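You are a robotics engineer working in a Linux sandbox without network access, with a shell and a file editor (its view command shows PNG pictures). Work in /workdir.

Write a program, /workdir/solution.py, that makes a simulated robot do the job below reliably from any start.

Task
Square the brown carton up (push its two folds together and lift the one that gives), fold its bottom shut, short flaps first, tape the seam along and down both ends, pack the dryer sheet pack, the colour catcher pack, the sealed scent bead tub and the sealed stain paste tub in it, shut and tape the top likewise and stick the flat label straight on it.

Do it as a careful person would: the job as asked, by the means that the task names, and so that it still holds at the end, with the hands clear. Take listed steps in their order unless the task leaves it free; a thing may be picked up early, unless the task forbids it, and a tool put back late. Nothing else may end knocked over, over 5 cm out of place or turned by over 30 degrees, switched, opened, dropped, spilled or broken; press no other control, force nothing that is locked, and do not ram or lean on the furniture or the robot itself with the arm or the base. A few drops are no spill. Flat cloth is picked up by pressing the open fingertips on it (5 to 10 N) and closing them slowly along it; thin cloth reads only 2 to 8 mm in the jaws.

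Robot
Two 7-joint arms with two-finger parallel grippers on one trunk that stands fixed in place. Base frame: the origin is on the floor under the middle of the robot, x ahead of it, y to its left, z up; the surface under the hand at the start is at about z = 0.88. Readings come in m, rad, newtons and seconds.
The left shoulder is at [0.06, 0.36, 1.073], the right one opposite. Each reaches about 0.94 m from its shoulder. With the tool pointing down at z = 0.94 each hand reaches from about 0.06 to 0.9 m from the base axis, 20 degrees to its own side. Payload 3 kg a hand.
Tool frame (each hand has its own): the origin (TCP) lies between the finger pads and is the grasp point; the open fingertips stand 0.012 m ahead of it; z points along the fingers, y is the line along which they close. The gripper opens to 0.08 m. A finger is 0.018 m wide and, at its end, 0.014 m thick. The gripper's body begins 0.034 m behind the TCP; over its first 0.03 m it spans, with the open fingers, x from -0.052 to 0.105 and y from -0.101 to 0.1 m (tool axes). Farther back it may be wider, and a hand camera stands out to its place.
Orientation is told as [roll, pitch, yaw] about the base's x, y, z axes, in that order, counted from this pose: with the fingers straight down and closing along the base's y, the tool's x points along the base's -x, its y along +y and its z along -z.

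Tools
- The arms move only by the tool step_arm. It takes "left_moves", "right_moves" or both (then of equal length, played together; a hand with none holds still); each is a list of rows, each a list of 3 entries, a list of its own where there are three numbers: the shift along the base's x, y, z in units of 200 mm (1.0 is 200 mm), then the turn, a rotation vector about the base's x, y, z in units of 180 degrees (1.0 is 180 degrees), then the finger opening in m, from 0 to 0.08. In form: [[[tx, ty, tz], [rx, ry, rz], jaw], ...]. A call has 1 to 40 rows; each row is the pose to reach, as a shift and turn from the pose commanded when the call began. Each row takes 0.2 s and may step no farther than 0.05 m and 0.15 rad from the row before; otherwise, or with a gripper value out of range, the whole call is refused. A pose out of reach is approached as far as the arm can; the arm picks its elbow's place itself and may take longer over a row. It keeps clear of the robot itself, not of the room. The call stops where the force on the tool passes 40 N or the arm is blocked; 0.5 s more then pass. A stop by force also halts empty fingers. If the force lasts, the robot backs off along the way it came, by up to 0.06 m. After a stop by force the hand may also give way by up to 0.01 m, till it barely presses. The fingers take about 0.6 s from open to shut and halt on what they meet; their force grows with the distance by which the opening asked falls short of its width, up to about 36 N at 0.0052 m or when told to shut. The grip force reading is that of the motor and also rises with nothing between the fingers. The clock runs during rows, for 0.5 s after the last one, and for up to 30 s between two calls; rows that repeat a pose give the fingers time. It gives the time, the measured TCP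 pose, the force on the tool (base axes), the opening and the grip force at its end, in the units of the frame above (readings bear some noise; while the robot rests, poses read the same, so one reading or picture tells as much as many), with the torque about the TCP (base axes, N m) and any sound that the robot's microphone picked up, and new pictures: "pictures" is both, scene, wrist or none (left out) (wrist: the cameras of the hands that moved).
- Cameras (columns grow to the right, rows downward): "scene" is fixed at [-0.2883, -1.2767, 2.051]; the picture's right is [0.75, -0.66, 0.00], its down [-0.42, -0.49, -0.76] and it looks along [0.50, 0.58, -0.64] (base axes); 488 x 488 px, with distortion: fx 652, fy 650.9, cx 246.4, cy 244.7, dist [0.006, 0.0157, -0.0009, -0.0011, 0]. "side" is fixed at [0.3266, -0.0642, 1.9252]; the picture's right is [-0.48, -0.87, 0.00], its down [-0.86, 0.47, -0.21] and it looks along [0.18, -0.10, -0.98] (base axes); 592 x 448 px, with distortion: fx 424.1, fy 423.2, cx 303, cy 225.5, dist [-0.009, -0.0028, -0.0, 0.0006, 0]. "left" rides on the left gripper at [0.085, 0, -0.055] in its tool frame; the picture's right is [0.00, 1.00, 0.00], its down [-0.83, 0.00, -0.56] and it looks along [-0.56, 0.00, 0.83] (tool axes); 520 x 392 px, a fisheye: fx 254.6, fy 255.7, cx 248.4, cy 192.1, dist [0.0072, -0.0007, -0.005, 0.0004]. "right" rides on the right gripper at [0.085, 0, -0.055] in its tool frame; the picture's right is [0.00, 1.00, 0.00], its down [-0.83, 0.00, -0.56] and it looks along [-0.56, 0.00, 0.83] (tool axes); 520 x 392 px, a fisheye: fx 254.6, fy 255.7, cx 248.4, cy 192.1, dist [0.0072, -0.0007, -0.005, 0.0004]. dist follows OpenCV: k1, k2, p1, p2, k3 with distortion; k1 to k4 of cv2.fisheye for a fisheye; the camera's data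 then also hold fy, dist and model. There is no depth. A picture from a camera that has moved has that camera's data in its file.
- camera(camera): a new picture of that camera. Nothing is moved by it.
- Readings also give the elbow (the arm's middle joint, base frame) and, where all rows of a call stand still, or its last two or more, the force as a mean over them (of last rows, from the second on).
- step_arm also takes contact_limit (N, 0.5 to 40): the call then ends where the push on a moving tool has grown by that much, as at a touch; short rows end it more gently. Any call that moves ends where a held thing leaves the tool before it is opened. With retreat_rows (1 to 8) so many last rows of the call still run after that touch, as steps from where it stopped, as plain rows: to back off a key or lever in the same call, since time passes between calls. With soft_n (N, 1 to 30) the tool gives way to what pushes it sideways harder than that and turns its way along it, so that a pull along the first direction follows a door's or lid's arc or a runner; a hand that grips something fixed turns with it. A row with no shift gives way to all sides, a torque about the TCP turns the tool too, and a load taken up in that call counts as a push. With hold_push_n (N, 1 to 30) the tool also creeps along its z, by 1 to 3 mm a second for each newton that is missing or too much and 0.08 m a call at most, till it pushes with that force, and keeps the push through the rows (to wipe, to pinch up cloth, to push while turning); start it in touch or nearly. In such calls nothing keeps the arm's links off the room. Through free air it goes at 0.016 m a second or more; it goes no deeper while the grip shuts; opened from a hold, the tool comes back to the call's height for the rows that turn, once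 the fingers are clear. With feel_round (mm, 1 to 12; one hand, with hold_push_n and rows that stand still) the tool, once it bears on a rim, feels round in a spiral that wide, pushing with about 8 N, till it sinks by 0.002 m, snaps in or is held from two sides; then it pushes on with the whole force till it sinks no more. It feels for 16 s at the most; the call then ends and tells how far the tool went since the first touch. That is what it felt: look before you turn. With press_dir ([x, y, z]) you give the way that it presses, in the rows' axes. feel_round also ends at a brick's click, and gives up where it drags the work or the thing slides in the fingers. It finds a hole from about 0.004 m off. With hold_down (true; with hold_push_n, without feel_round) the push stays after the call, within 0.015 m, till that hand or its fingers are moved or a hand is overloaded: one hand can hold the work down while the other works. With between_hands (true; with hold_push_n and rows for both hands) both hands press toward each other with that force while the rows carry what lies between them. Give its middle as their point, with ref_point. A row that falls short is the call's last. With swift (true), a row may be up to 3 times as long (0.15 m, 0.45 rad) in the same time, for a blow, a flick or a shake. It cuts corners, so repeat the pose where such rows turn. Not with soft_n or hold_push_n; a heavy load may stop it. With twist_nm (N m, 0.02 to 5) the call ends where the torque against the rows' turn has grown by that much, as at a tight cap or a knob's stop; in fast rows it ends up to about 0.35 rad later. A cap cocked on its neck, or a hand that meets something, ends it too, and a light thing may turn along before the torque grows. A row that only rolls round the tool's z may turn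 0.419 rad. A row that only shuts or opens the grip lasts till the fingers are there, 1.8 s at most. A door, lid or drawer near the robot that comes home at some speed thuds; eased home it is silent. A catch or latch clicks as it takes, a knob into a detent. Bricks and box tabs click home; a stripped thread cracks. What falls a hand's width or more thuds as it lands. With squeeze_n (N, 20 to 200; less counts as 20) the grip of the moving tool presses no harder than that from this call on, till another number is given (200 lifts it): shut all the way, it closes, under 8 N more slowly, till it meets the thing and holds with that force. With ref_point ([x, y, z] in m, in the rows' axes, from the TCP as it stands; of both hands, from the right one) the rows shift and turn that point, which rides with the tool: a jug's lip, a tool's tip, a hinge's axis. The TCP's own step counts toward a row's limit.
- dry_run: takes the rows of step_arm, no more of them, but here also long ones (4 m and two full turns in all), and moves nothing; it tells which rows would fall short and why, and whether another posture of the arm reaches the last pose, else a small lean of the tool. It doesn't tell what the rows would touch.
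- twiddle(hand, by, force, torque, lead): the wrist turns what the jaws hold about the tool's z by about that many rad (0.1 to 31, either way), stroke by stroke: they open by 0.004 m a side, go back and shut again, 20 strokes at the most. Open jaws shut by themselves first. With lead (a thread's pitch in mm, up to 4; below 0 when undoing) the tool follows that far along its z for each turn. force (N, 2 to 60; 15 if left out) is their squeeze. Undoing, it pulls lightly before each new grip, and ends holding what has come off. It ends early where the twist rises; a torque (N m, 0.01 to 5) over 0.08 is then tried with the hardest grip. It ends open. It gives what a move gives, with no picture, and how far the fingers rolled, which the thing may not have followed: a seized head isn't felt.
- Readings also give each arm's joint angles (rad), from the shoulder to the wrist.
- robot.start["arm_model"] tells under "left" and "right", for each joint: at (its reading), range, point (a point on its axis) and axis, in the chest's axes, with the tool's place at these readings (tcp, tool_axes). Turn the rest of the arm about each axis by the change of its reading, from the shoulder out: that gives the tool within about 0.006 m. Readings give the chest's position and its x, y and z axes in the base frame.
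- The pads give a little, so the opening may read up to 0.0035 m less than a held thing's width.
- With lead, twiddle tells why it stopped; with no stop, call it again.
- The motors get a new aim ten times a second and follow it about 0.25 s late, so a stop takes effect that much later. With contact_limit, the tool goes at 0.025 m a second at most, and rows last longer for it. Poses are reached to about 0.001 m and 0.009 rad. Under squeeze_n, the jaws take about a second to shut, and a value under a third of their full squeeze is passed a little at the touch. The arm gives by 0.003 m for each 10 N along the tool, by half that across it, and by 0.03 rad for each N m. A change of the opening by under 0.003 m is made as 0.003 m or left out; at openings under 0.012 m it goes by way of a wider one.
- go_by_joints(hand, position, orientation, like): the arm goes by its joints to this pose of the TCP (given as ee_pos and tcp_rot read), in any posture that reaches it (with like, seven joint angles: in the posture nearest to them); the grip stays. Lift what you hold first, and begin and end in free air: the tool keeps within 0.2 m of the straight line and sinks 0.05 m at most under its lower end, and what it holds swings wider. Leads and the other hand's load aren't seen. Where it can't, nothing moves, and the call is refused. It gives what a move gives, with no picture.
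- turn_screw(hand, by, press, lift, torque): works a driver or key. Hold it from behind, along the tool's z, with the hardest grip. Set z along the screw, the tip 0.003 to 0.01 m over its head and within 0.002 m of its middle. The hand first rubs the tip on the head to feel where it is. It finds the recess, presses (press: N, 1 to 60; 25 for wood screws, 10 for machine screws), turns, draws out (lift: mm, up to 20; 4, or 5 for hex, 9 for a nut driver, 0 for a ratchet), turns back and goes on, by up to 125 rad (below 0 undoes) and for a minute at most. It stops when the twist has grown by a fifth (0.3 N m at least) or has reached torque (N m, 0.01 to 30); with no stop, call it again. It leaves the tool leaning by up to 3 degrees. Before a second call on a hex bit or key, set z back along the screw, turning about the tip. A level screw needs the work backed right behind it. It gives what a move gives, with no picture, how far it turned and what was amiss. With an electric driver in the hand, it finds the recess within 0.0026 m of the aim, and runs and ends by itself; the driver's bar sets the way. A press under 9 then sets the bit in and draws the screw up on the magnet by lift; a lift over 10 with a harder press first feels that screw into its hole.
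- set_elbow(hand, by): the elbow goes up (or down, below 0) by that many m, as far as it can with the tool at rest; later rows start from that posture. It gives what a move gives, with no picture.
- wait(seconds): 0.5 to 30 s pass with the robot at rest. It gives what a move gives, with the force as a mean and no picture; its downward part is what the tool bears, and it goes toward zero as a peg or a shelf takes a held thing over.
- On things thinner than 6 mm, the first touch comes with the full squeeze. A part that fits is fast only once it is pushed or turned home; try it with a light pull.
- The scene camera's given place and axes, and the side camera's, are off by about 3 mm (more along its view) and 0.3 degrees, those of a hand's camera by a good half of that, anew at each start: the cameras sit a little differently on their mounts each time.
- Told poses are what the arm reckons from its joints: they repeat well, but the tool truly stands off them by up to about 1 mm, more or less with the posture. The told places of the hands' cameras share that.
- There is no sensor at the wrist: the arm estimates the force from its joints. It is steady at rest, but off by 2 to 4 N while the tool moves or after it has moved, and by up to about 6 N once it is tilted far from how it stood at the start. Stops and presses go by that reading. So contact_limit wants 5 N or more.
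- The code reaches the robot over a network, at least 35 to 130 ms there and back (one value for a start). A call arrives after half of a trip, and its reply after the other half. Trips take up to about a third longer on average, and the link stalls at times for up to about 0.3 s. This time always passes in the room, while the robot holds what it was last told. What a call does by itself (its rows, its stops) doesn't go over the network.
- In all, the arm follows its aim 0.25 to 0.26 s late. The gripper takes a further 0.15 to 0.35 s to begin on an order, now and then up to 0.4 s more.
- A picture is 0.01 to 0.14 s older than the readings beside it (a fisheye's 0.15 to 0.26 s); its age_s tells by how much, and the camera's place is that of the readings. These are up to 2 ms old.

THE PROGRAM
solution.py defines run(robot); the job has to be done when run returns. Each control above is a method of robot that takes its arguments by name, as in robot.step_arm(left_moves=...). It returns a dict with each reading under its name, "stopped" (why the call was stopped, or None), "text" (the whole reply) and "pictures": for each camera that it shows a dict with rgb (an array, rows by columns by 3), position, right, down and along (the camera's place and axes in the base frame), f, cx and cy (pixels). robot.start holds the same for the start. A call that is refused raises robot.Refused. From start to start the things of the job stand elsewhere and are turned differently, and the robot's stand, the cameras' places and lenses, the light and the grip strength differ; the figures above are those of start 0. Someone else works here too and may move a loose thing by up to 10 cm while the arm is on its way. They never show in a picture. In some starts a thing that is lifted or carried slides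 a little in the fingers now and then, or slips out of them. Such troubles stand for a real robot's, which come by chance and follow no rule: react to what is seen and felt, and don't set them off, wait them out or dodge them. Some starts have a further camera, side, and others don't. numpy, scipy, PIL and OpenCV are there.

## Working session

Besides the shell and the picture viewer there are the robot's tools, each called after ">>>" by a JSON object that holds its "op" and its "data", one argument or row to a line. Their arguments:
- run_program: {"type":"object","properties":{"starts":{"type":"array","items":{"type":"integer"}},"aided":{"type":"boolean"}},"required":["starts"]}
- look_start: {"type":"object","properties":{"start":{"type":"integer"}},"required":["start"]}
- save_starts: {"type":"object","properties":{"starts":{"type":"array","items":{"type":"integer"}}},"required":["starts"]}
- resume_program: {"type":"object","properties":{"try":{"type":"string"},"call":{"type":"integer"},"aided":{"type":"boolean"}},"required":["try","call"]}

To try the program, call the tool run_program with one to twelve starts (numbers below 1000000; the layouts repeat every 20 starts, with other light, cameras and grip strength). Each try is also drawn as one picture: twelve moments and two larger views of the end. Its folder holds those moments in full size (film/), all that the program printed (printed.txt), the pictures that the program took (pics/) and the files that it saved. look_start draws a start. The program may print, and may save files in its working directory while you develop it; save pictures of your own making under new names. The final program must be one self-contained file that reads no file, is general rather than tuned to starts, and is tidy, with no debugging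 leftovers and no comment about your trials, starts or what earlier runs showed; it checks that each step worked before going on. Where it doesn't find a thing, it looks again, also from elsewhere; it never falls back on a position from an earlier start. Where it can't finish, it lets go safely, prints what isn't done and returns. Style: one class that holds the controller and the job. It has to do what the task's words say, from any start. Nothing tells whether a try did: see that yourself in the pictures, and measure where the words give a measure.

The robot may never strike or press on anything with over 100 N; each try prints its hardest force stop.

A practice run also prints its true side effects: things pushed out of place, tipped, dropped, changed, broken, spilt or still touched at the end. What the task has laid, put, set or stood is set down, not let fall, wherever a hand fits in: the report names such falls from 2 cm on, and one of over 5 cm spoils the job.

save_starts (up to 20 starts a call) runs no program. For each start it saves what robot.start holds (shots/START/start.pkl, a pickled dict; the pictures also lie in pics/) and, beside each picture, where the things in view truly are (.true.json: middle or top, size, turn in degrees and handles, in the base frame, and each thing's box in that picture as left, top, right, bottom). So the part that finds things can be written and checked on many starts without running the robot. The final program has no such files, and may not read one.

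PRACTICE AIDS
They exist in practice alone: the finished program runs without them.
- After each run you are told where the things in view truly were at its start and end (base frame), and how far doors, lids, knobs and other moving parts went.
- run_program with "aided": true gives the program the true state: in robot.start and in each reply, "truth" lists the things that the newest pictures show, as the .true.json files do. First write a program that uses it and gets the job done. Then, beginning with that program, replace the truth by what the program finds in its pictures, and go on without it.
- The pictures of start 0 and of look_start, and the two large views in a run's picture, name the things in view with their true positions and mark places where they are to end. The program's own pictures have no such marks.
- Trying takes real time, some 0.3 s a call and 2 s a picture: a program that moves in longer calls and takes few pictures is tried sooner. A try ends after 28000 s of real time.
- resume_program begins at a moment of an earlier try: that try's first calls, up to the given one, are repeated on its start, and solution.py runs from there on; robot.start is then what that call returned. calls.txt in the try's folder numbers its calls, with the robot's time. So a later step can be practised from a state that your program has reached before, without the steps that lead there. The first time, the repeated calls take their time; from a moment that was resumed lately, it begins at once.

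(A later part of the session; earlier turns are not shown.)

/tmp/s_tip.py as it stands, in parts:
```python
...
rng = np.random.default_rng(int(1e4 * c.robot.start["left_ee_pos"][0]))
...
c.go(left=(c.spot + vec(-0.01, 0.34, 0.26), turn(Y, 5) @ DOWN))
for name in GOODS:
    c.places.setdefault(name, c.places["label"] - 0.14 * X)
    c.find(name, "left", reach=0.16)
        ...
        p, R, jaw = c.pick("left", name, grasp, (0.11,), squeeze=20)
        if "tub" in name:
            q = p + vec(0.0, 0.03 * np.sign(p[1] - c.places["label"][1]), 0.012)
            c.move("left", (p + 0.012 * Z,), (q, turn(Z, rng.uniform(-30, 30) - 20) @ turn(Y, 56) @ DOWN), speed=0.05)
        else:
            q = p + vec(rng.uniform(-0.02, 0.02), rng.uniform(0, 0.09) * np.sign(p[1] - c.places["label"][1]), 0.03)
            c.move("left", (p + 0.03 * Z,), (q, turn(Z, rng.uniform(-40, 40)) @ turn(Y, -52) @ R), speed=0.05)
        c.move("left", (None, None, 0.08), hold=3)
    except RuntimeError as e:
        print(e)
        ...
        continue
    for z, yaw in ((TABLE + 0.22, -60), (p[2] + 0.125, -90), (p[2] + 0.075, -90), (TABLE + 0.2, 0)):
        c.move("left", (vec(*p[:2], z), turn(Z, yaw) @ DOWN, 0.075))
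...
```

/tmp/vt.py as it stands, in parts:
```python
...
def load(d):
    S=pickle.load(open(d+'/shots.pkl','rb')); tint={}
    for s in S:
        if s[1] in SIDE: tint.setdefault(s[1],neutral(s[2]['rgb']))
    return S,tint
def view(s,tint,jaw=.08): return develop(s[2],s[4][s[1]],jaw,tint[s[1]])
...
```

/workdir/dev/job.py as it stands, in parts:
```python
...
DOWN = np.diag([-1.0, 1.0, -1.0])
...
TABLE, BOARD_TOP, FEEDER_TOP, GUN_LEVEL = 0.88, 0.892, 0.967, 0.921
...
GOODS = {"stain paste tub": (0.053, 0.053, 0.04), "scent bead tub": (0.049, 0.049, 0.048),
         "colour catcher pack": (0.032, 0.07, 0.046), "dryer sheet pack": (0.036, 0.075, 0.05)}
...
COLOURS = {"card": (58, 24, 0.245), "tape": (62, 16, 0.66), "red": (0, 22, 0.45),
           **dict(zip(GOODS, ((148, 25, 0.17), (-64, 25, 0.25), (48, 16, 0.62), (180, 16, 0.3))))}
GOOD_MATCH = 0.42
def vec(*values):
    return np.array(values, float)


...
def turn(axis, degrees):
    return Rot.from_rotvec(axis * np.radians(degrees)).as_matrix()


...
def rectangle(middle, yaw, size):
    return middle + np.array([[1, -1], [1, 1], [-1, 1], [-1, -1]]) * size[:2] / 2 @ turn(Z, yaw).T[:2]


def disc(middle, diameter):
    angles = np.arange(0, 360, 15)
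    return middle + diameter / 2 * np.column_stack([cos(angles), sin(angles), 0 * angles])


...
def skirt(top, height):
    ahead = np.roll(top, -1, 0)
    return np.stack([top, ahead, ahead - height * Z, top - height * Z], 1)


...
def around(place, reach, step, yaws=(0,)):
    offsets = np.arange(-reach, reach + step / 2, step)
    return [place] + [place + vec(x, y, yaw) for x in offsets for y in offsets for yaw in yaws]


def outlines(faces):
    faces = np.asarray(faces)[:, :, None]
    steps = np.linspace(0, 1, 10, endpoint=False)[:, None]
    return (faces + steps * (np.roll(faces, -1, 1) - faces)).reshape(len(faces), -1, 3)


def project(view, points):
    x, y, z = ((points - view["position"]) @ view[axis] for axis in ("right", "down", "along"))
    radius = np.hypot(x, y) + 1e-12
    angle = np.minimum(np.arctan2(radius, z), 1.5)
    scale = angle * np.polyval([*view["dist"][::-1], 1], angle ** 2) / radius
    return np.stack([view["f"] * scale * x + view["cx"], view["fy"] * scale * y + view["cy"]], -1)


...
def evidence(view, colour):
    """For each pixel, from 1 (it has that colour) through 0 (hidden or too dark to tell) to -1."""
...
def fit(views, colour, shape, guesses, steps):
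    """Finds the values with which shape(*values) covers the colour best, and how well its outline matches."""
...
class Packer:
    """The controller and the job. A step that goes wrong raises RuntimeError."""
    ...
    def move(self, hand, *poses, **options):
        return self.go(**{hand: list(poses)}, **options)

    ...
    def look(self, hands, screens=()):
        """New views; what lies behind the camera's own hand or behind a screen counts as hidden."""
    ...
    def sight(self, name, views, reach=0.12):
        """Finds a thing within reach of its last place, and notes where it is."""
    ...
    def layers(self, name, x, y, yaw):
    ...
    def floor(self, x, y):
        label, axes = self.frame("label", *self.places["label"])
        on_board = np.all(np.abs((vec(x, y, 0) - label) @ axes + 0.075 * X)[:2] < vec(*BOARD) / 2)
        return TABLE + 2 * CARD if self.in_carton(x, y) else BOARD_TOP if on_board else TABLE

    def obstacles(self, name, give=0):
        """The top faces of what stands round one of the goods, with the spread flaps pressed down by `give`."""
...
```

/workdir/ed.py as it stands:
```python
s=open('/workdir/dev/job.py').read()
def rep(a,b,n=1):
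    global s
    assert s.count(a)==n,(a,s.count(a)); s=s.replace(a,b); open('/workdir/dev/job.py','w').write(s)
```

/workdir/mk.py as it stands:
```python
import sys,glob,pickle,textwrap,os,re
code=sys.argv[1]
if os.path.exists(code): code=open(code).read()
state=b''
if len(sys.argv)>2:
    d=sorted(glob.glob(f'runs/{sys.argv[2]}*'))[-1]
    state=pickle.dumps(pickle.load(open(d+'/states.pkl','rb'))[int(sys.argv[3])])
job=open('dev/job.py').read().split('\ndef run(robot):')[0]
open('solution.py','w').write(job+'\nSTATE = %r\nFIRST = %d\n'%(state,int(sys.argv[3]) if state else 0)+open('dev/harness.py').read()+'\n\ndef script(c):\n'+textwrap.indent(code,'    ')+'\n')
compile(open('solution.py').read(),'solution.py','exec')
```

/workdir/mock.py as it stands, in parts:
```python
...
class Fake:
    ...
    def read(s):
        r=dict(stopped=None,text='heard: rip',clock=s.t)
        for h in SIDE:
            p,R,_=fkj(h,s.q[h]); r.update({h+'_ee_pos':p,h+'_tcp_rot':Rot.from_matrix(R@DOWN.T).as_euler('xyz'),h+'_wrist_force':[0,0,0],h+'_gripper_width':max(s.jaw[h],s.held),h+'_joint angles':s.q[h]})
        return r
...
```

View /workdir/v/m.png

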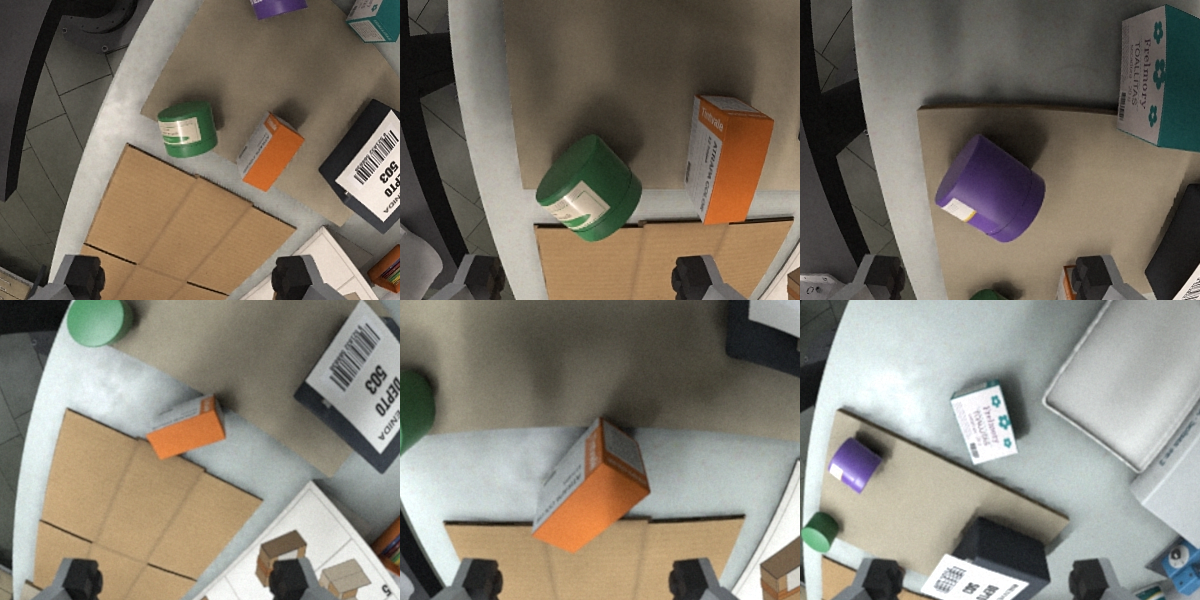

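```bash
cd /workdir; cat > /tmp/e.py <<'EOF'
from ed import rep
rep('''        return -evidence(view, colour[4:])
''','''        return -evidence(view, colour[4:])
    if " or " in colour:
        return np.max([evidence(view, part) for part in colour.split(" or ")], 0)
''')
rep('''    else:
        hue, spread, least = COLOURS[colour]''','''    elif colour == "print":
        shade = np.log(cv2.GaussianBlur(smooth.mean(2), (0, 0), 0.6) + 40)
        detail = cv2.GaussianBlur(np.minimum(np.abs(shade - cv2.GaussianBlur(shade, (0, 0), 1.5)), 0.03), (0, 0), 2)
        seen = np.clip((detail - 2 * np.percentile(detail[view["clear"]], 30)) / 0.002, -1, 1)
    else:
        hue, spread, least = COLOURS[colour]''')
rep('''        self.places = {}                            # x, y and yaw of each thing as last seen
''','''        self.places = {}                            # x, y and yaw of each thing as last seen
        self.lying = dict.fromkeys(GOODS, False)
''')
rep('''        is_round = name in GOODS and GOODS[name][0] == GOODS[name][1]
        guesses = around(self.places[name], reach, step, (0,) if is_round else yaws)
        place, match = fit(views, colour, lambda *at: self.layers(name, *at), guesses,
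                           (step / 3, step / 3, 0 if is_round else 5))
        if match > GOOD_MATCH:
            self.places[name] = vec(*place[:2], (place[2] + 90) % 180 - 90)
        return match > GOOD_MATCH
''','''        is_round = name in GOODS and self.size(name)[0] == self.size(name)[1]
        place, match = fit(views, colour + " or print" if self.lying.get(name) else colour,
                           lambda *at: self.layers(name, *at),
                           around(self.places[name], reach, step, (0,) if is_round else yaws),
                           (step / 3, step / 3, 0 if is_round else 5))
        if match < GOOD_MATCH:
            return 0.0
        self.places[name] = vec(*place[:2], (place[2] + 90) % 180 - 90)
        return match
''')
rep('''        """Finds a thing within reach of its last place, and notes where it is."""''','''        """Finds a thing within reach of its last place and notes where it is. Returns the match, or 0 if unseen."""''')
rep('''    def frame(self, name, x, y, yaw):''','''    def size(self, name):
        return GOODS[name][::-1] if self.lying[name] else GOODS[name]

    def frame(self, name, x, y, yaw):''')
rep('''self.floor(x, y) + GOODS[name][2]), turn(Z, yaw)''','''self.floor(x, y) + self.size(name)[2]), turn(Z, yaw)''')
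rep('''        top = disc(origin, width) if width == length else rectangle(origin, yaw, (width, length))
        return [(0.5, skirt(top, height)), (1, [top])]
''','''        top = disc(origin, width) if width == length else rectangle(origin, yaw, (width, length))
        if self.lying[name]:
            sides = (skirt(top, height) - origin + height / 2 * Z) @ turn(axes[:, 1], 90).T
            return [(1, origin - width / 2 * Z + sides)]
        return [(0.5, skirt(top, height)), (1, [top])]
''')
rep('''                *(self.layers(other, *self.places[other])[-1][1][0] for other in GOODS
                  if other != name and other in self.places)]''','''                *(face for other in GOODS if other != name and other in self.places
                  for face in self.layers(other, *self.places[other])[-1][1])]''')
EOF
PYTHONPATH=. python3 /tmp/e.py; cat > /tmp/ly.py <<'EOF'
import sys,pickle,re,numpy as np,cv2,time
sys.path.insert(0,'dev')
import job
from job import *
from multiprocessing import Pool
job.GOOD_MATCH=-1
def case(a):
    d,k,name,before=a
    S=pickle.load(open(d+'shots.pkl','rb')); st=pickle.load(open(d+'states.pkl','rb'))
    c=Packer.__new__(Packer); c.__dict__.update(st[max(st)]); c.lying=dict.fromkeys(GOODS,False)
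    tag,hand,pic,T,poses=S[k]
    TT={}
    for s in S[before:]: TT.update(s[3])
    tr={n:[v for kk,v in TT.items() if kk.endswith(n)] for n in GOODS}
    for n,t in tr.items():
        if t: c.places[n]=vec(*t[0]['centre'][:2],t[0]['yaw']+90); c.lying[n]=t[0]['tilt']>45
    t=tr[name][0]; true=c.places[name].copy()
    c.picture=lambda h:pic; c.measured=lambda h:poses[h]; c.now={hand+'_gripper_width':0.075}
    views=c.look([hand],c.obstacles(name)); out=[]; ims=[]
    for lying in (False,True):
        c.lying[name]=lying; c.places[name]=vec(true[0]+0.033,true[1]-0.021,0)
        m=c.sight(name,views); e=c.places[name]-true
        out.append('%.2f(%.0f,%.0f%s)'%(m,1000*e[0],1000*e[1],',%.0f'%((e[2]+90)%180-90) if lying or 'pack' in name else ''))
    ev=evidence(views[0],name+' or print'); im=pic['rgb'].copy()
    im[ev>0]=im[ev>0]*0.6+np.array([100,0,100])
    for o in project(views[0],outlines(c.layers(name,*c.places[name])[0][1])): cv2.polylines(im,[o.astype(np.int32)],True,(255,255,0),1)
    return t['tilt'],'/'.join(out),im
cases=[]
for s in (42,43,46,47,48,52):
    d=f'runs/074_start{s}/'; k=int(re.search(r'VIEWS (\d+)',open(d+'trace.txt').read()).group(1))
    for i,name in enumerate(GOODS): cases.append([(d,k+1+4*i+j,name,k) for j in range(4)])
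cases.append([('runs/073_start30/',k,'dryer sheet pack',72) for k in (72,74,98,100)])
with Pool(4) as p: R=p.map(case,sum(cases,[]))
ims=[]
for i,cs in enumerate(cases):
    r=R[4*i:4*i+4]
    print(cs[0][0][-3:-1],cs[0][2][:5],r[0][0],' | '.join(x[1] for x in (r if r[0][0]>45 else r[:1])))
    if r[0][0]>45 and 'pack' in cs[0][2]: ims.append(np.hstack([x[2][0:280,90:410] for x in r]))
cv2.imwrite('v/m.png',np.vstack(ims)[...,::-1])
EOF
nproc; time python3 /tmp/ly.py
```

```text
2
42 stain 89 0.59(1,-0)/0.35(2,-2,-8) | 0.54(3,-0)/0.34(6,-4,-77) | 0.41(3,1)/0.40(1,-0,-14) | 0.54(-1,-3)/0.54(-2,-3,-2)
42 scent 89 0.41(0,3)/0.42(0,2,-10) | 0.44(4,6)/0.42(2,1,-12) | 0.36(4,8)/0.41(2,2,-15) | 0.36(-2,-2)/0.48(-2,1,0)
42 colou 0 0.76(0,0,2)/0.55(1,4,-3)
42 dryer 11 0.77(3,0,2)/0.40(5,1,-2)
43 stain 89 0.59(1,-0)/0.29(4,-0,-8) | 0.52(3,-1)/0.30(2,-0,-13) | 0.44(3,0)/0.34(5,1,-82) | 0.10(127,-60)/0.34(-0,-5,6)
43 scent 89 0.46(3,5)/0.19(6,19,-67) | 0.46(2,9)/0.15(5,22,-88) | 0.39(3,12)/0.12(5,21,-88) | 0.34(2,0)/0.20(-1,3,11)
43 colou 12 0.68(-0,-6,-0)/0.23(6,-1,-23)
43 dryer 0 0.81(1,1,0)/0.37(3,6,-1)
46 stain 0 0.69(-2,1)/0.30(-0,3,68)
46 scent 89 0.42(-0,5)/0.09(3,14,-59) | 0.48(3,9)/0.16(7,21,-70) | 0.43(4,11)/0.17(6,22,-70) | 0.33(-2,-2)/0.33(-4,-1,4)
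46 colou 0 0.74(-0,1,0)/0.30(5,6,-13)
46 dryer 10 0.71(1,1,-0)/0.18(6,1,8)
47 stain 89 0.62(-1,1)/0.25(1,-0,-16) | 0.50(2,3)/0.35(5,1,-83) | 0.44(3,3)/0.41(4,3,-88) | 0.54(-1,-1)/0.32(-1,-2,4)
47 scent 89 0.36(1,3)/0.08(2,22,-46) | 0.41(4,7)/0.18(10,17,-46) | 0.33(3,8)/0.13(7,17,-56) | 0.30(-2,-3)/0.29(-3,1,6)
47 colou 0 0.76(0,2,-1)/0.32(6,6,-9)
47 dryer 0 0.80(-0,2,-1)/0.42(2,26,-4)
48 stain 0 0.71(-2,1)/0.35(-1,3,60)
48 scent 89 0.36(-1,8)/0.27(1,8,-72) | 0.42(1,10)/0.24(-0,9,-81) | 0.36(2,12)/0.28(-1,10,-90) | 0.32(-2,-0)/0.27(-3,3,4)
48 colou 0 0.73(-0,1,2)/0.42(2,-0,6)
48 dryer 43 0.39(-17,-11,-8)/0.27(-3,6,80)
52 stain 0 0.72(-0,2)/0.34(0,5,-52)
52 scent 89 0.49(0,6)/0.40(1,6,-6) | 0.47(3,9)/0.25(6,24,-75) | 0.39(4,13)/0.37(1,7,-3) | 0.33(-1,2)/0.43(-2,2,-2)
52 colou 10 0.72(3,-6,2)/0.31(7,-3,22)
52 dryer 90 0.25(153,-221,3)/0.38(1,12,85) | 0.00(140,-168,-2)/0.16(11,-10,-52) | 0.19(113,-121,-2)/0.25(11,-4,-52) | 0.00(166,-181,48)/0.25(-2,3,-7)
30 dryer 90 0.00(93,-61,6)/0.29(6,-2,11) | 0.00(-87,-141,51)/0.31(-3,0,3) | 0.00(93,-61,6)/0.21(-5,-3,2) | 0.00(93,-61,6)/0.10(-0,15,6)
real	0m43.350s
user	1m21.300s
sys	0m2.555s
```

View /workdir/v/m.png

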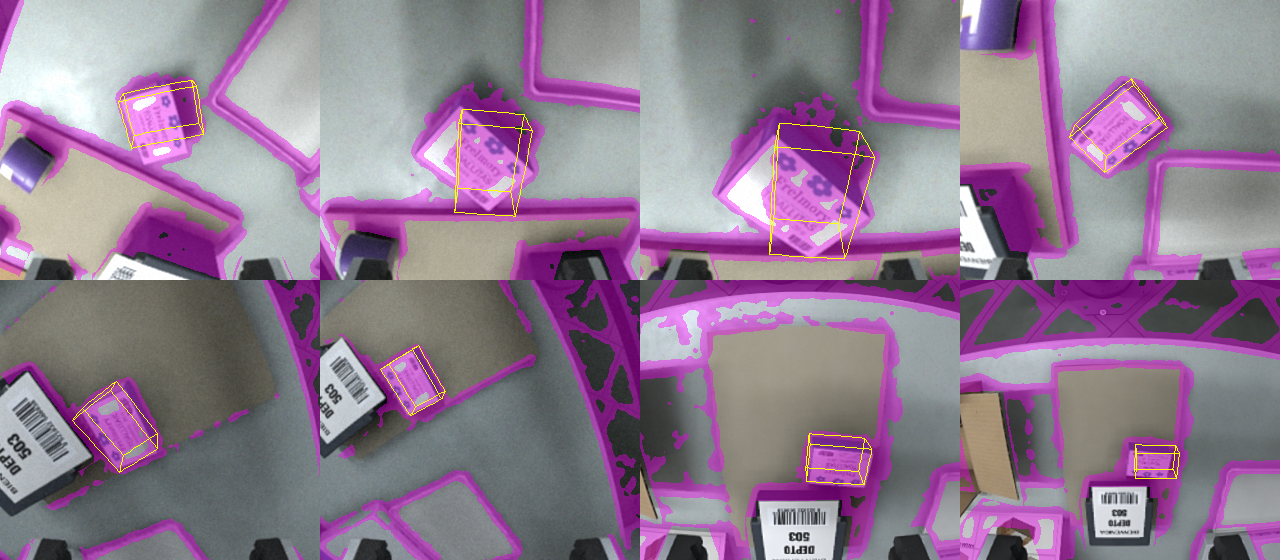

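```bash
cd /workdir; python3 - <<'EOF'
s=open('/tmp/s_tip.py').read()
a=s.index('        if "tub" in name:'); b=s.index('        c.move("left", (None, None, 0.08), hold=3)')
s=s[:a]+'''        if "tub" in name:
            q = vec(c.spot[0] - 0.03, c.spot[1] + (0.12 if "scent" in name else 0.0), p[2] + 0.012)
            c.move("left", (p + 0.07 * Z,), (q + 0.07 * Z, turn(Z, rng.uniform(-30, 30) - 20) @ turn(Y, 62) @ DOWN), speed=0.1)
            c.move("left", (q,), contact_limit=10)
        else:
            q = p + vec(rng.uniform(-0.06, 0.0), rng.uniform(0, 0.04) * np.sign(p[1] - c.places["label"][1]), 0.035)
            c.move("left", (p + 0.035 * Z,), (q, turn(Z, rng.uniform(-5, 40) * -np.sign(p[1] - c.places["label"][1])) @ turn(Y, -55) @ R), speed=0.03, spin=0.2, contact_limit=12)
'''+s[b:]
s=s.replace('(p[2] + 0.075, -90)','(p[2] + 0.085, -90)')
open('/tmp/s_tip.py','w').write(s)
EOF
python3 mk.py /tmp/s_tip.py
```

```text
(no output)
```

>>> {"op": "run_program", "data": {
  "starts": [53,55,57,58],
  "aided": true
}}

```text
start 53: the program crashed; ended at 28 s after 14 calls; force stops 0; side effects: none; picture: runs/075_start53/film.png
truly, at the start (base frame, m): brown carton middle [0.504, -0.136, 0.882], turned -95.0 degrees; dryer sheet pack middle [0.511, 0.178, 0.917], turned -90.0 degrees; brown carton inside top [0.465, -0.132, 0.976], turned -95.0 degrees; colour catcher pack middle [0.511, 0.068, 0.915], turned -90.0 degrees; sealed scent bead tub middle [0.431, 0.178, 0.916], turned -90.0 degrees; sealed stain paste tub middle [0.431, 0.068, 0.912], turned -90.0 degrees; flat label middle [0.631, 0.123, 0.967], turned -90.0 degrees; brown carton back top flap middle [0.58, -0.328, 0.892], turned to 0.0 degrees (shut 90.0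, open 0.0); brown carton right top flap middle [0.575, -0.34, 0.885], turned to -0.0 degrees (shut 90.0, open 0.0); carton leaflet middle [0.806, -0.216, 1.013], turned -90.0 degrees; brown carton back wall middle [0.487, -0.32, 0.892], turned to 178.0 degrees (shut 90.0, open 0.0); brown carton right wall middle [0.486, -0.333, 0.885], turned to 2.0 degrees (shut 90.0, open 0.0); brown carton front top flap middle [0.596, -0.144, 0.882], turned to 0.0 degrees (shut 90.0, open 0.0); brown carton left top flap middle [0.594, -0.131, 0.889], turned to 0.0 degrees (shut 90.0, open 0.0); brown carton back bottom flap middle [0.395, -0.311, 0.892], turned to 0.0 degrees (shut 90.0, open 0.0); brown carton right bottom flap middle [0.398, -0.324, 0.885], turned to -0.0 degrees (shut 90.0, open 0.0)
truly, at the end (base frame, m): brown carton middle [0.504, -0.136, 0.882], turned -95.0 degrees; dryer sheet pack middle [0.511, 0.178, 0.917], turned -90.0 degrees; brown carton inside top [0.465, -0.132, 0.976], turned -95.0 degrees; colour catcher pack middle [0.511, 0.068, 0.915], turned -90.0 degrees; sealed scent bead tub middle [0.431, 0.178, 0.916], turned -90.0 degrees; sealed stain paste tub middle [0.422, -0.1, 0.91], turned -72.0 degrees; flat label middle [0.631, 0.123, 0.967], turned -90.0 degrees; brown carton left bottom flap middle [0.417, -0.115, 0.889], turned to 0.3 degrees (shut 90.0, open 0.0); brown carton left wall middle [0.505, -0.123, 0.889], turned to 2.0 degrees (shut 90.0, open 0.0); brown carton front bottom flap middle [0.412, -0.127, 0.882], turned to -0.0 degrees (shut 90.0, open 0.0); brown carton left top flap middle [0.594, -0.131, 0.889], turned to -0.0 degrees (shut 90.0, open 0.0); brown carton front top flap middle [0.596, -0.144, 0.882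], turned to 0.1 degrees (shut 90.0, open 0.0); brown carton back bottom flap middle [0.395, -0.311, 0.892], turned to 0.0 degrees (shut 90.0, open 0.0); brown carton back wall middle [0.487, -0.32, 0.892], turned to 178.0 degrees (shut 90.0, open 0.0); brown carton right bottom flap middle [0.398, -0.324, 0.885], turned to -0.0 degrees (shut 90.0, open 0.0); brown carton right wall middle [0.486, -0.333, 0.885], turned to 2.0 degrees (shut 90.0, open 0.0)
truly, parts that move: brown carton back top flap turns from 90 (shut) to 0 (open) degrees: 0 at the start, 0 to 0 on the way, 0 at the end; brown carton right top flap turns from 90 (shut) to 0 (open) degrees: -0 at the start, -0 to -0 on the way, -0 at the end; brown carton back wall turns from 90 (shut) to 0 (open) degrees: 178 at the start, 178 to 178 on the way, 178 at the end; brown carton right wall turns from 90 (shut) to 0 (open) degrees: 2 at the start, 2 to 2 on the way, 2 at the end; brown carton front top flap turns from 90 (shut) to 0 (open) degrees: 0 at the start, 0 to 0.1 on the way, 0.1 at the end; brown carton left top flap turns from 90 (shut) to 0 (open) degrees: 0 at the start, 0 to 0 on the way, -0 at the end; brown carton back bottom flap turns from 90 (shut) to 0 (open) degrees: 0 at the start, 0 to 0 on the way, 0 at the end; brown carton right bottom flap turns from 90 (shut) to 0 (open) degrees: -0 at the start, -0 to -0 on the way, -0 at the end
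Done.
a pose is out of reach
Traceback (most recent call last):
  File "solution.py", line 1151, in run
    script(c)
    ~~~~~~^^^
  File "solution.py", line 1185, in script
    c.move("left", (vec(*c.aim["left"][0][:2], TABLE + 0.2), None, 0.08))
    ~~~~~~^^^^^^^^^^^^^^^^^^^^^^^^^^^^^^^^^^^^^^^^^^^^^^^^^^^^^^^^^^^^^^^
  File "solution.py", line 278, in move
    return self.go(**{hand: list(poses)}, **options)
           ~~~~~~~^^^^^^^^^^^^^^^^^^^^^^^^^^^^^^^^^^
  File "solution.py", line 275, in go
    return self.play({hand: path + path[-1:] * hold for hand, path in rows.items()}, **options)
           ~~~~~~~~~^^^^^^^^^^^^^^^^^^^^^^^^^^^^^^^^^^^^^^^^^^^^^^^^^^^^^^^^^^^^^^^^^^^^^^^^^^^
  File "solution.py", line 253, in play
    raise RuntimeError("a pose is out of reach")
RuntimeError: a pose is out of reach

start 55: the program crashed; ended at 29 s after 14 calls; force stops 0; side effects: none; picture: runs/075_start55/film.png
truly, at the start (base frame, m): brown carton middle [0.585, -0.135, 0.882], turned -90.0 degrees; dryer sheet pack middle [0.57, 0.175, 0.917], turned -90.0 degrees; brown carton inside top [0.545, -0.135, 0.976], turned -90.0 degrees; colour catcher pack middle [0.57, 0.065, 0.915], turned -90.0 degrees; sealed scent bead tub middle [0.49, 0.175, 0.916], turned -90.0 degrees; sealed stain paste tub middle [0.49, 0.065, 0.912], turned -90.0 degrees; flat label middle [0.69, 0.12, 0.967], turned -90.0 degrees; brown carton left bottom flap middle [0.496, -0.122, 0.889], turned to 0.0 degrees (shut 90.0, open 0.0); brown carton front bottom flap middle [0.492, -0.135, 0.882], turned to 0.0 degrees (shut 90.0, open 0.0); brown carton left wall middle [0.585, -0.122, 0.889], turned to 2.0 degrees (shut 90.0, open 0.0); brown carton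 back bottom flap middle [0.493, -0.32, 0.892], turned to 0.0 degrees (shut 90.0, open 0.0); brown carton back wall middle [0.585, -0.32, 0.892], turned to 178.0 degrees (shut 90.0, open 0.0); brown carton right bottom flap middle [0.496, -0.332, 0.885], turned to -0.0 degrees (shut 90.0, open 0.0); label feeder middle [0.716, 0.12, 0.929], turned -90.0 degrees; brown carton right wall middle [0.585, -0.332, 0.885], turned to 2.0 degrees (shut 90.0, open 0.0); brown carton left top flap middle [0.674, -0.122, 0.889], turned to 0.0 degrees (shut 90.0, open 0.0)
truly, at the end (base frame, m): brown carton middle [0.585, -0.135, 0.882], turned -90.0 degrees; dryer sheet pack middle [0.57, 0.175, 0.917], turned -90.0 degrees; brown carton inside top [0.545, -0.135, 0.976], turned -90.0 degrees; colour catcher pack middle [0.57, 0.065, 0.915], turned -90.0 degrees; sealed scent bead tub middle [0.49, 0.175, 0.916], turned -90.0 degrees; sealed stain paste tub middle [0.482, -0.095, 0.909], turned -67.0 degrees; flat label middle [0.69, 0.12, 0.967], turned -90.0 degrees; brown carton left bottom flap middle [0.496, -0.122, 0.889], turned to 0.3 degrees (shut 90.0, open 0.0); brown carton front bottom flap middle [0.492, -0.135, 0.882], turned to -0.0 degrees (shut 90.0, open 0.0); brown carton left wall middle [0.585, -0.122, 0.889], turned to 2.0 degrees (shut 90.0, open 0.0); brown carton left top flap middle [0.674, -0.122, 0.889], turned to 0.0 degrees (shut 90.0, open 0.0); brown carton front top flap middle [0.678, -0.135, 0.882], turned to 0.0 degrees (shut 90.0, open 0.0); brown carton back bottom flap middle [0.493, -0.32, 0.892], turned to -0.0 degrees (shut 90.0, open 0.0); brown carton back wall middle [0.585, -0.32, 0.892], turned to 178.0 degrees (shut 90.0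, open 0.0); brown carton right bottom flap middle [0.496, -0.332, 0.885], turned to 0.0 degrees (shut 90.0, open 0.0); brown carton right wall middle [0.585, -0.332, 0.885], turned to 2.0 degrees (shut 90.0, open 0.0)
truly, parts that move: brown carton left bottom flap turns from 90 (shut) to 0 (open) degrees: 0 at the start, 0 to 0.3 on the way, 0.3 at the end; brown carton front bottom flap turns from 90 (shut) to 0 (open) degrees: 0 at the start, 0 to 0 on the way, -0 at the end; brown carton left wall turns from 90 (shut) to 0 (open) degrees: 2 at the start, 2 to 2 on the way, 2 at the end; brown carton back bottom flap turns from 90 (shut) to 0 (open) degrees: 0 at the start, 0 to 0 on the way, -0 at the end; brown carton back wall turns from 90 (shut) to 0 (open) degrees: 178 at the start, 178 to 178 on the way, 178 at the end; brown carton right bottom flap turns from 90 (shut) to 0 (open) degrees: -0 at the start, -0 to -0 on the way, 0 at the end; brown carton right wall turns from 90 (shut) to 0 (open) degrees: 2 at the start, 2 to 2 on the way, 2 at the end; brown carton left top flap turns from 90 (shut) to 0 (open) degrees: 0 at the start, 0 to 0 on the way, 0 at the end
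Done.
a pose is out of reach
Traceback (most recent call last):
  File "solution.py", line 1151, in run
    script(c)
    ~~~~~~^^^
  File "solution.py", line 1185, in script
    c.move("left", (vec(*c.aim["left"][0][:2], TABLE + 0.2), None, 0.08))
    ~~~~~~^^^^^^^^^^^^^^^^^^^^^^^^^^^^^^^^^^^^^^^^^^^^^^^^^^^^^^^^^^^^^^^
  File "solution.py", line 278, in move
    return self.go(**{hand: list(poses)}, **options)
           ~~~~~~~^^^^^^^^^^^^^^^^^^^^^^^^^^^^^^^^^^
  File "solution.py", line 275, in go
    return self.play({hand: path + path[-1:] * hold for hand, path in rows.items()}, **options)
           ~~~~~~~~~^^^^^^^^^^^^^^^^^^^^^^^^^^^^^^^^^^^^^^^^^^^^^^^^^^^^^^^^^^^^^^^^^^^^^^^^^^^
  File "solution.py", line 253, in play
    raise RuntimeError("a pose is out of reach")
RuntimeError: a pose is out of reach

start 57: the program crashed; ended at 27 s after 14 calls; force stops 0; side effects: none; picture: runs/075_start57/film.png
truly, at the start (base frame, m): brown carton middle [0.543, -0.065, 0.882], turned -87.0 degrees; dryer sheet pack middle [0.57, 0.225, 0.917], turned -90.0 degrees; brown carton inside top [0.504, -0.067, 0.976], turned -87.0 degrees; colour catcher pack middle [0.57, 0.115, 0.915], turned -90.0 degrees; sealed scent bead tub middle [0.49, 0.225, 0.916], turned -90.0 degrees; sealed stain paste tub middle [0.49, 0.115, 0.912], turned -90.0 degrees; flat label middle [0.69, 0.17, 0.967], turned -90.0 degrees; brown carton left wall middle [0.543, -0.052, 0.889], turned to 2.0 degrees (shut 90.0, open 0.0); brown carton left bottom flap middle [0.454, -0.056, 0.889], turned to 0.0 degrees (shut 90.0, open 0.0); brown carton back wall middle [0.552, -0.25, 0.892], turned to 178.0 degrees (shut 90.0, open 0.0); brown carton front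 bottom flap middle [0.451, -0.069, 0.882], turned to 0.0 degrees (shut 90.0, open 0.0); brown carton back bottom flap middle [0.459, -0.254, 0.892], turned to 0.0 degrees (shut 90.0, open 0.0); brown carton left top flap middle [0.631, -0.048, 0.889], turned to 0.0 degrees (shut 90.0, open 0.0); brown carton front top flap middle [0.636, -0.061, 0.882], turned to 0.0 degrees (shut 90.0, open 0.0); brown carton back top flap middle [0.644, -0.245, 0.892], turned to 0.0 degrees (shut 90.0, open 0.0); supplies work board middle [0.615, 0.17, 0.886], turned -90.0 degrees
truly, at the end (base frame, m): brown carton middle [0.543, -0.065, 0.882], turned -87.0 degrees; dryer sheet pack middle [0.57, 0.225, 0.917], turned -90.0 degrees; brown carton inside top [0.504, -0.067, 0.976], turned -87.0 degrees; colour catcher pack middle [0.57, 0.115, 0.915], turned -90.0 degrees; sealed scent bead tub middle [0.49, 0.225, 0.916], turned -90.0 degrees; sealed stain paste tub middle [0.48, -0.081, 0.911], turned -54.0 degrees; flat label middle [0.69, 0.17, 0.967], turned -90.0 degrees; brown carton left wall middle [0.543, -0.052, 0.889], turned to 2.0 degrees (shut 90.0, open 0.0); brown carton left bottom flap middle [0.454, -0.056, 0.889], turned to 0.3 degrees (shut 90.0, open 0.0); brown carton front bottom flap middle [0.451, -0.069, 0.882], turned to -0.0 degrees (shut 90.0, open 0.0); brown carton left top flap middle [0.631, -0.048, 0.889], turned to 0.0 degrees (shut 90.0, open 0.0); brown carton front top flap middle [0.636, -0.061, 0.882], turned to 0.1 degrees (shut 90.0, open 0.0); brown carton back wall middle [0.552, -0.25, 0.892], turned to 178.0 degrees (shut 90.0, open 0.0); brown carton back bottom flap middle [0.459, -0.254, 0.892], turned to 0.0 degrees (shut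 90.0, open 0.0); brown carton back top flap middle [0.644, -0.245, 0.892], turned to 0.0 degrees (shut 90.0, open 0.0); supplies work board middle [0.615, 0.17, 0.886], turned -90.0 degrees
truly, parts that move: brown carton left wall turns from 90 (shut) to 0 (open) degrees: 2 at the start, 2 to 2 on the way, 2 at the end; brown carton left bottom flap turns from 90 (shut) to 0 (open) degrees: 0 at the start, 0 to 0.3 on the way, 0.3 at the end; brown carton back wall turns from 90 (shut) to 0 (open) degrees: 178 at the start, 178 to 178 on the way, 178 at the end; brown carton front bottom flap turns from 90 (shut) to 0 (open) degrees: 0 at the start, 0 to 0 on the way, -0 at the end; brown carton back bottom flap turns from 90 (shut) to 0 (open) degrees: 0 at the start, 0 to 0 on the way, 0 at the end; brown carton left top flap turns from 90 (shut) to 0 (open) degrees: 0 at the start, 0 to 0 on the way, 0 at the end; brown carton front top flap turns from 90 (shut) to 0 (open) degrees: 0 at the start, 0 to 0.1 on the way, 0.1 at the end; brown carton back top flap turns from 90 (shut) to 0 (open) degrees: 0 at the start, 0 to 0 on the way, 0 at the end
Done.
a pose is out of reach
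Traceback (most recent call last):
  File "solution.py", line 1151, in run
    script(c)
    ~~~~~~^^^
  File "solution.py", line 1185, in script
    c.move("left", (vec(*c.aim["left"][0][:2], TABLE + 0.2), None, 0.08))
    ~~~~~~^^^^^^^^^^^^^^^^^^^^^^^^^^^^^^^^^^^^^^^^^^^^^^^^^^^^^^^^^^^^^^^
  File "solution.py", line 278, in move
    return self.go(**{hand: list(poses)}, **options)
           ~~~~~~~^^^^^^^^^^^^^^^^^^^^^^^^^^^^^^^^^^
  File "solution.py", line 275, in go
    return self.play({hand: path + path[-1:] * hold for hand, path in rows.items()}, **options)
           ~~~~~~~~~^^^^^^^^^^^^^^^^^^^^^^^^^^^^^^^^^^^^^^^^^^^^^^^^^^^^^^^^^^^^^^^^^^^^^^^^^^^
  File "solution.py", line 253, in play
    raise RuntimeError("a pose is out of reach")
RuntimeError: a pose is out of reach

start 58: the program crashed; ended at 29 s after 14 calls; force stops 0; side effects: none; picture: runs/075_start58/film.png
truly, at the start (base frame, m): brown carton middle [0.485, -0.085, 0.882], turned -90.0 degrees; dryer sheet pack middle [0.47, 0.225, 0.917], turned -90.0 degrees; brown carton inside top [0.445, -0.085, 0.976], turned -90.0 degrees; colour catcher pack middle [0.47, 0.115, 0.915], turned -90.0 degrees; sealed scent bead tub middle [0.39, 0.225, 0.916], turned -90.0 degrees; sealed stain paste tub middle [0.39, 0.115, 0.912], turned -90.0 degrees; flat label middle [0.59, 0.17, 0.967], turned -90.0 degrees; brown carton back top flap middle [0.578, -0.27, 0.892], turned to 0.0 degrees (shut 90.0, open 0.0); carton leaflet middle [0.756, -0.166, 1.013], turned -90.0 degrees; brown carton left top flap middle [0.574, -0.072, 0.889], turned to 0.0 degrees (shut 90.0, open 0.0); brown carton back wall middle [0.485, -0.27, 0.892], turned to 178.0 degrees (shut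 90.0, open 0.0); brown carton front top flap middle [0.578, -0.085, 0.882], turned to 0.0 degrees (shut 90.0, open 0.0); brown carton left wall middle [0.485, -0.072, 0.889], turned to 2.0 degrees (shut 90.0, open 0.0); label feeder middle [0.616, 0.17, 0.929], turned -90.0 degrees; brown carton back bottom flap middle [0.392, -0.27, 0.892], turned to 0.0 degrees (shut 90.0, open 0.0); brown carton left bottom flap middle [0.396, -0.072, 0.889], turned to 0.0 degrees (shut 90.0, open 0.0)
truly, at the end (base frame, m): brown carton middle [0.485, -0.085, 0.882], turned -90.0 degrees; dryer sheet pack middle [0.47, 0.225, 0.917], turned -90.0 degrees; brown carton inside top [0.445, -0.085, 0.976], turned -90.0 degrees; colour catcher pack middle [0.47, 0.115, 0.915], turned -90.0 degrees; sealed scent bead tub middle [0.39, 0.225, 0.916], turned -90.0 degrees; sealed stain paste tub middle [0.431, -0.096, 0.918], turned -110.0 degrees; flat label middle [0.59, 0.17, 0.967], turned -90.0 degrees; brown carton left bottom flap middle [0.396, -0.072, 0.889], turned to 0.3 degrees (shut 90.0, open 0.0); brown carton front bottom flap middle [0.392, -0.085, 0.882], turned to -0.0 degrees (shut 90.0, open 0.0); brown carton left wall middle [0.485, -0.072, 0.889], turned to 2.0 degrees (shut 90.0, open 0.0); brown carton back bottom flap middle [0.392, -0.27, 0.892], turned to 0.0 degrees (shut 90.0, open 0.0); brown carton back wall middle [0.485, -0.27, 0.892], turned to 178.0 degrees (shut 90.0, open 0.0); brown carton left top flap middle [0.574, -0.072, 0.889], turned to 0.0 degrees (shut 90.0, open 0.0); brown carton front top flap middle [0.578, -0.085, 0.882], turned to 0.1 degrees (shut 90.0, open 0.0); brown carton back top flap middle [0.577, -0.27, 0.892], turned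 to 0.0 degrees (shut 90.0, open 0.0); brown carton right top flap middle [0.574, -0.283, 0.885], turned to -0.0 degrees (shut 90.0, open 0.0)
truly, parts that move: brown carton back top flap turns from 90 (shut) to 0 (open) degrees: 0 at the start, 0 to 0 on the way, 0 at the end; brown carton left top flap turns from 90 (shut) to 0 (open) degrees: 0 at the start, 0 to 0 on the way, 0 at the end; brown carton back wall turns from 90 (shut) to 0 (open) degrees: 178 at the start, 178 to 178 on the way, 178 at the end; brown carton front top flap turns from 90 (shut) to 0 (open) degrees: 0 at the start, 0 to 0.1 on the way, 0.1 at the end; brown carton left wall turns from 90 (shut) to 0 (open) degrees: 2 at the start, 2 to 2 on the way, 2 at the end; brown carton back bottom flap turns from 90 (shut) to 0 (open) degrees: 0 at the start, 0 to 0 on the way, 0 at the end; brown carton left bottom flap turns from 90 (shut) to 0 (open) degrees: 0 at the start, 0 to 0.3 on the way, 0.3 at the end; brown carton front bottom flap turns from 90 (shut) to 0 (open) degrees: 0 at the start, 0 to 0 on the way, -0 at the end
Done.
a pose is out of reach
Traceback (most recent call last):
  File "solution.py", line 1151, in run
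    script(c)
    ~~~~~~^^^
  File "solution.py", line 1185, in script
    c.move("left", (vec(*c.aim["left"][0][:2], TABLE + 0.2), None, 0.08))
    ~~~~~~^^^^^^^^^^^^^^^^^^^^^^^^^^^^^^^^^^^^^^^^^^^^^^^^^^^^^^^^^^^^^^^
  File "solution.py", line 278, in move
    return self.go(**{hand: list(poses)}, **options)
           ~~~~~~~^^^^^^^^^^^^^^^^^^^^^^^^^^^^^^^^^^
  File "solution.py", line 275, in go
    return self.play({hand: path + path[-1:] * hold for hand, path in rows.items()}, **options)
           ~~~~~~~~~^^^^^^^^^^^^^^^^^^^^^^^^^^^^^^^^^^^^^^^^^^^^^^^^^^^^^^^^^^^^^^^^^^^^^^^^^^^
  File "solution.py", line 253, in play
    raise RuntimeError("a pose is out of reach")
RuntimeError: a pose is out of reach
```

```bash
cd /workdir; rm -rf runs/075_start5[578]; python3 - <<'EOF'
s=open('/tmp/s_tip.py').read()
s=s.replace('q = vec(c.spot[0] - 0.03, c.spot[1] + (0.12 if "scent" in name else 0.0), p[2] + 0.012)','q = vec(c.spot[0] + (0.04 if "scent" in name else -0.05), c.spot[1] + 0.08, p[2] + 0.002)')
s=s.replace('(q + 0.07 * Z, turn(Z, rng.uniform(-30, 30) - 20) @ turn(Y, 62) @ DOWN)','(q + 0.07 * Z, turn(Z, -15) @ DOWN)')
s=s.replace('''for name in GOODS:
    t = [v''','''for name in list(GOODS)[2:]:
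    t = [v''')
open('/tmp/s_tip.py','w').write(s)
EOF
python3 mk.py /tmp/s_tip.py
```

```text
(no output)
```

>>> {"op": "run_program", "data": {
  "starts": [53],
  "aided": true
}}

```text
start 53: the program ran to its end; ended at 125 s after 59 calls; force stops 0; side effects: none; picture: runs/076_start53/film.png
truly, at the start (base frame, m): brown carton middle [0.504, -0.136, 0.882], turned -95.0 degrees; dryer sheet pack middle [0.511, 0.178, 0.917], turned -90.0 degrees; brown carton inside top [0.465, -0.132, 0.976], turned -95.0 degrees; colour catcher pack middle [0.511, 0.068, 0.915], turned -90.0 degrees; sealed scent bead tub middle [0.431, 0.178, 0.916], turned -90.0 degrees; sealed stain paste tub middle [0.431, 0.068, 0.912], turned -90.0 degrees; flat label middle [0.631, 0.123, 0.967], turned -90.0 degrees; brown carton back top flap middle [0.58, -0.328, 0.892], turned to 0.0 degrees (shut 90.0, open 0.0); brown carton right top flap middle [0.575, -0.34, 0.885], turned to -0.0 degrees (shut 90.0, open 0.0); carton leaflet middle [0.806, -0.216, 1.013], turned -90.0 degrees; brown carton back wall middle [0.487, -0.32, 0.892], turned to 178.0 degrees (shut 90.0, open 0.0); brown carton right wall middle [0.486, -0.333, 0.885], turned to 2.0 degrees (shut 90.0, open 0.0); brown carton front top flap middle [0.596, -0.144, 0.882], turned to 0.0 degrees (shut 90.0, open 0.0); brown carton left top flap middle [0.594, -0.131, 0.889], turned to 0.0 degrees (shut 90.0, open 0.0); brown carton back bottom flap middle [0.395, -0.311, 0.892], turned to 0.0 degrees (shut 90.0, open 0.0); brown carton right bottom flap middle [0.398, -0.324, 0.885], turned to -0.0 degrees (shut 90.0, open 0.0)
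truly, at the end (base frame, m): brown carton middle [0.504, -0.136, 0.882], turned -95.0 degrees; dryer sheet pack middle [0.481, 0.183, 0.917], turned -126.0 degrees; brown carton inside top [0.465, -0.132, 0.976], turned -95.0 degrees; colour catcher pack middle [0.483, 0.077, 0.915], turned -57.0 degrees; sealed scent bead tub middle [0.532, -0.137, 0.915], turned -45.0 degrees; sealed stain paste tub middle [0.44, -0.136, 0.911], turned -60.0 degrees; flat label middle [0.631, 0.123, 0.967], turned -90.0 degrees; supplies work board middle [0.556, 0.123, 0.886], turned -90.0 degrees; label feeder middle [0.657, 0.123, 0.929], turned -90.0 degrees; brown carton left bottom flap middle [0.417, -0.115, 0.889], turned to 0.3 degrees (shut 90.0, open 0.0); brown carton left wall middle [0.505, -0.123, 0.889], turned to 2.0 degrees (shut 90.0, open 0.0); red tape gun middle [0.558, -0.573, 0.921], turned -14.0 degrees; brown carton front bottom flap middle [0.412, -0.127, 0.882], turned to -0.0 degrees (shut 90.0, open 0.0); brown carton left top flap middle [0.594, -0.131, 0.889], turned to 0.0 degrees (shut 90.0, open 0.0); tape gun work board middle [0.564, -0.575, 0.886], turned -104.0 degrees; brown carton front top flap middle [0.596, -0.144, 0.882], turned to 0.0 degrees (shut 90.0, open 0.0)
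truly, parts that move: brown carton back top flap turns from 90 (shut) to 0 (open) degrees: 0 at the start, 0 to 0 on the way, 0 at the end; brown carton right top flap turns from 90 (shut) to 0 (open) degrees: -0 at the start, -0 to -0 on the way, -0 at the end; brown carton back wall turns from 90 (shut) to 0 (open) degrees: 178 at the start, 178 to 178 on the way, 178 at the end; brown carton right wall turns from 90 (shut) to 0 (open) degrees: 2 at the start, 2 to 2 on the way, 2 at the end; brown carton front top flap turns from 90 (shut) to 0 (open) degrees: 0 at the start, 0 to 0 on the way, 0 at the end; brown carton left top flap turns from 90 (shut) to 0 (open) degrees: 0 at the start, 0 to 0 on the way, 0 at the end; brown carton back bottom flap turns from 90 (shut) to 0 (open) degrees: 0 at the start, 0 to 0 on the way, 0 at the end; brown carton right bottom flap turns from 90 (shut) to 0 (open) degrees: -0 at the start, -0 to -0 on the way, -0 at the end
Done.
colour catcher pack [0.483, 0.077, 0.915] -57.0 0
dryer sheet pack [0.481, 0.183, 0.917] -126.0 0
```

```bash
cd /workdir; python3 - <<'EOF'
s=open('/tmp/s_tip.py').read()
a=s.index('            q = p + vec(rng.uniform(-0.06'); b=s.index('    except RuntimeError')
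s=s[:a]+'''            q = p + vec(rng.uniform(-0.02, 0.0), rng.uniform(-0.01, 0.01), 0.001)
            A = turn(Z, rng.uniform(-10, 25) * -np.sign(p[1] - c.places["label"][1]))
            c.move("left", (p + 0.005 * Z,), (q, A @ R), speed=0.03)
        c.move("left", (None, None, 0.08), hold=3)
        if "pack" in name:
            q[2] = BOARD_TOP + GOODS[name][2] + 0.004
            c.move("left", (q,), (q - 0.02 * A @ X,), hold=1)
            c.move("left", (q - 0.075 * A @ X + 0.002 * Z,), speed=0.24)
'''+s[b:]
open('/tmp/s_tip.py','w').write(s)
EOF
python3 mk.py /tmp/s_tip.py
```

```text
(no output)
```

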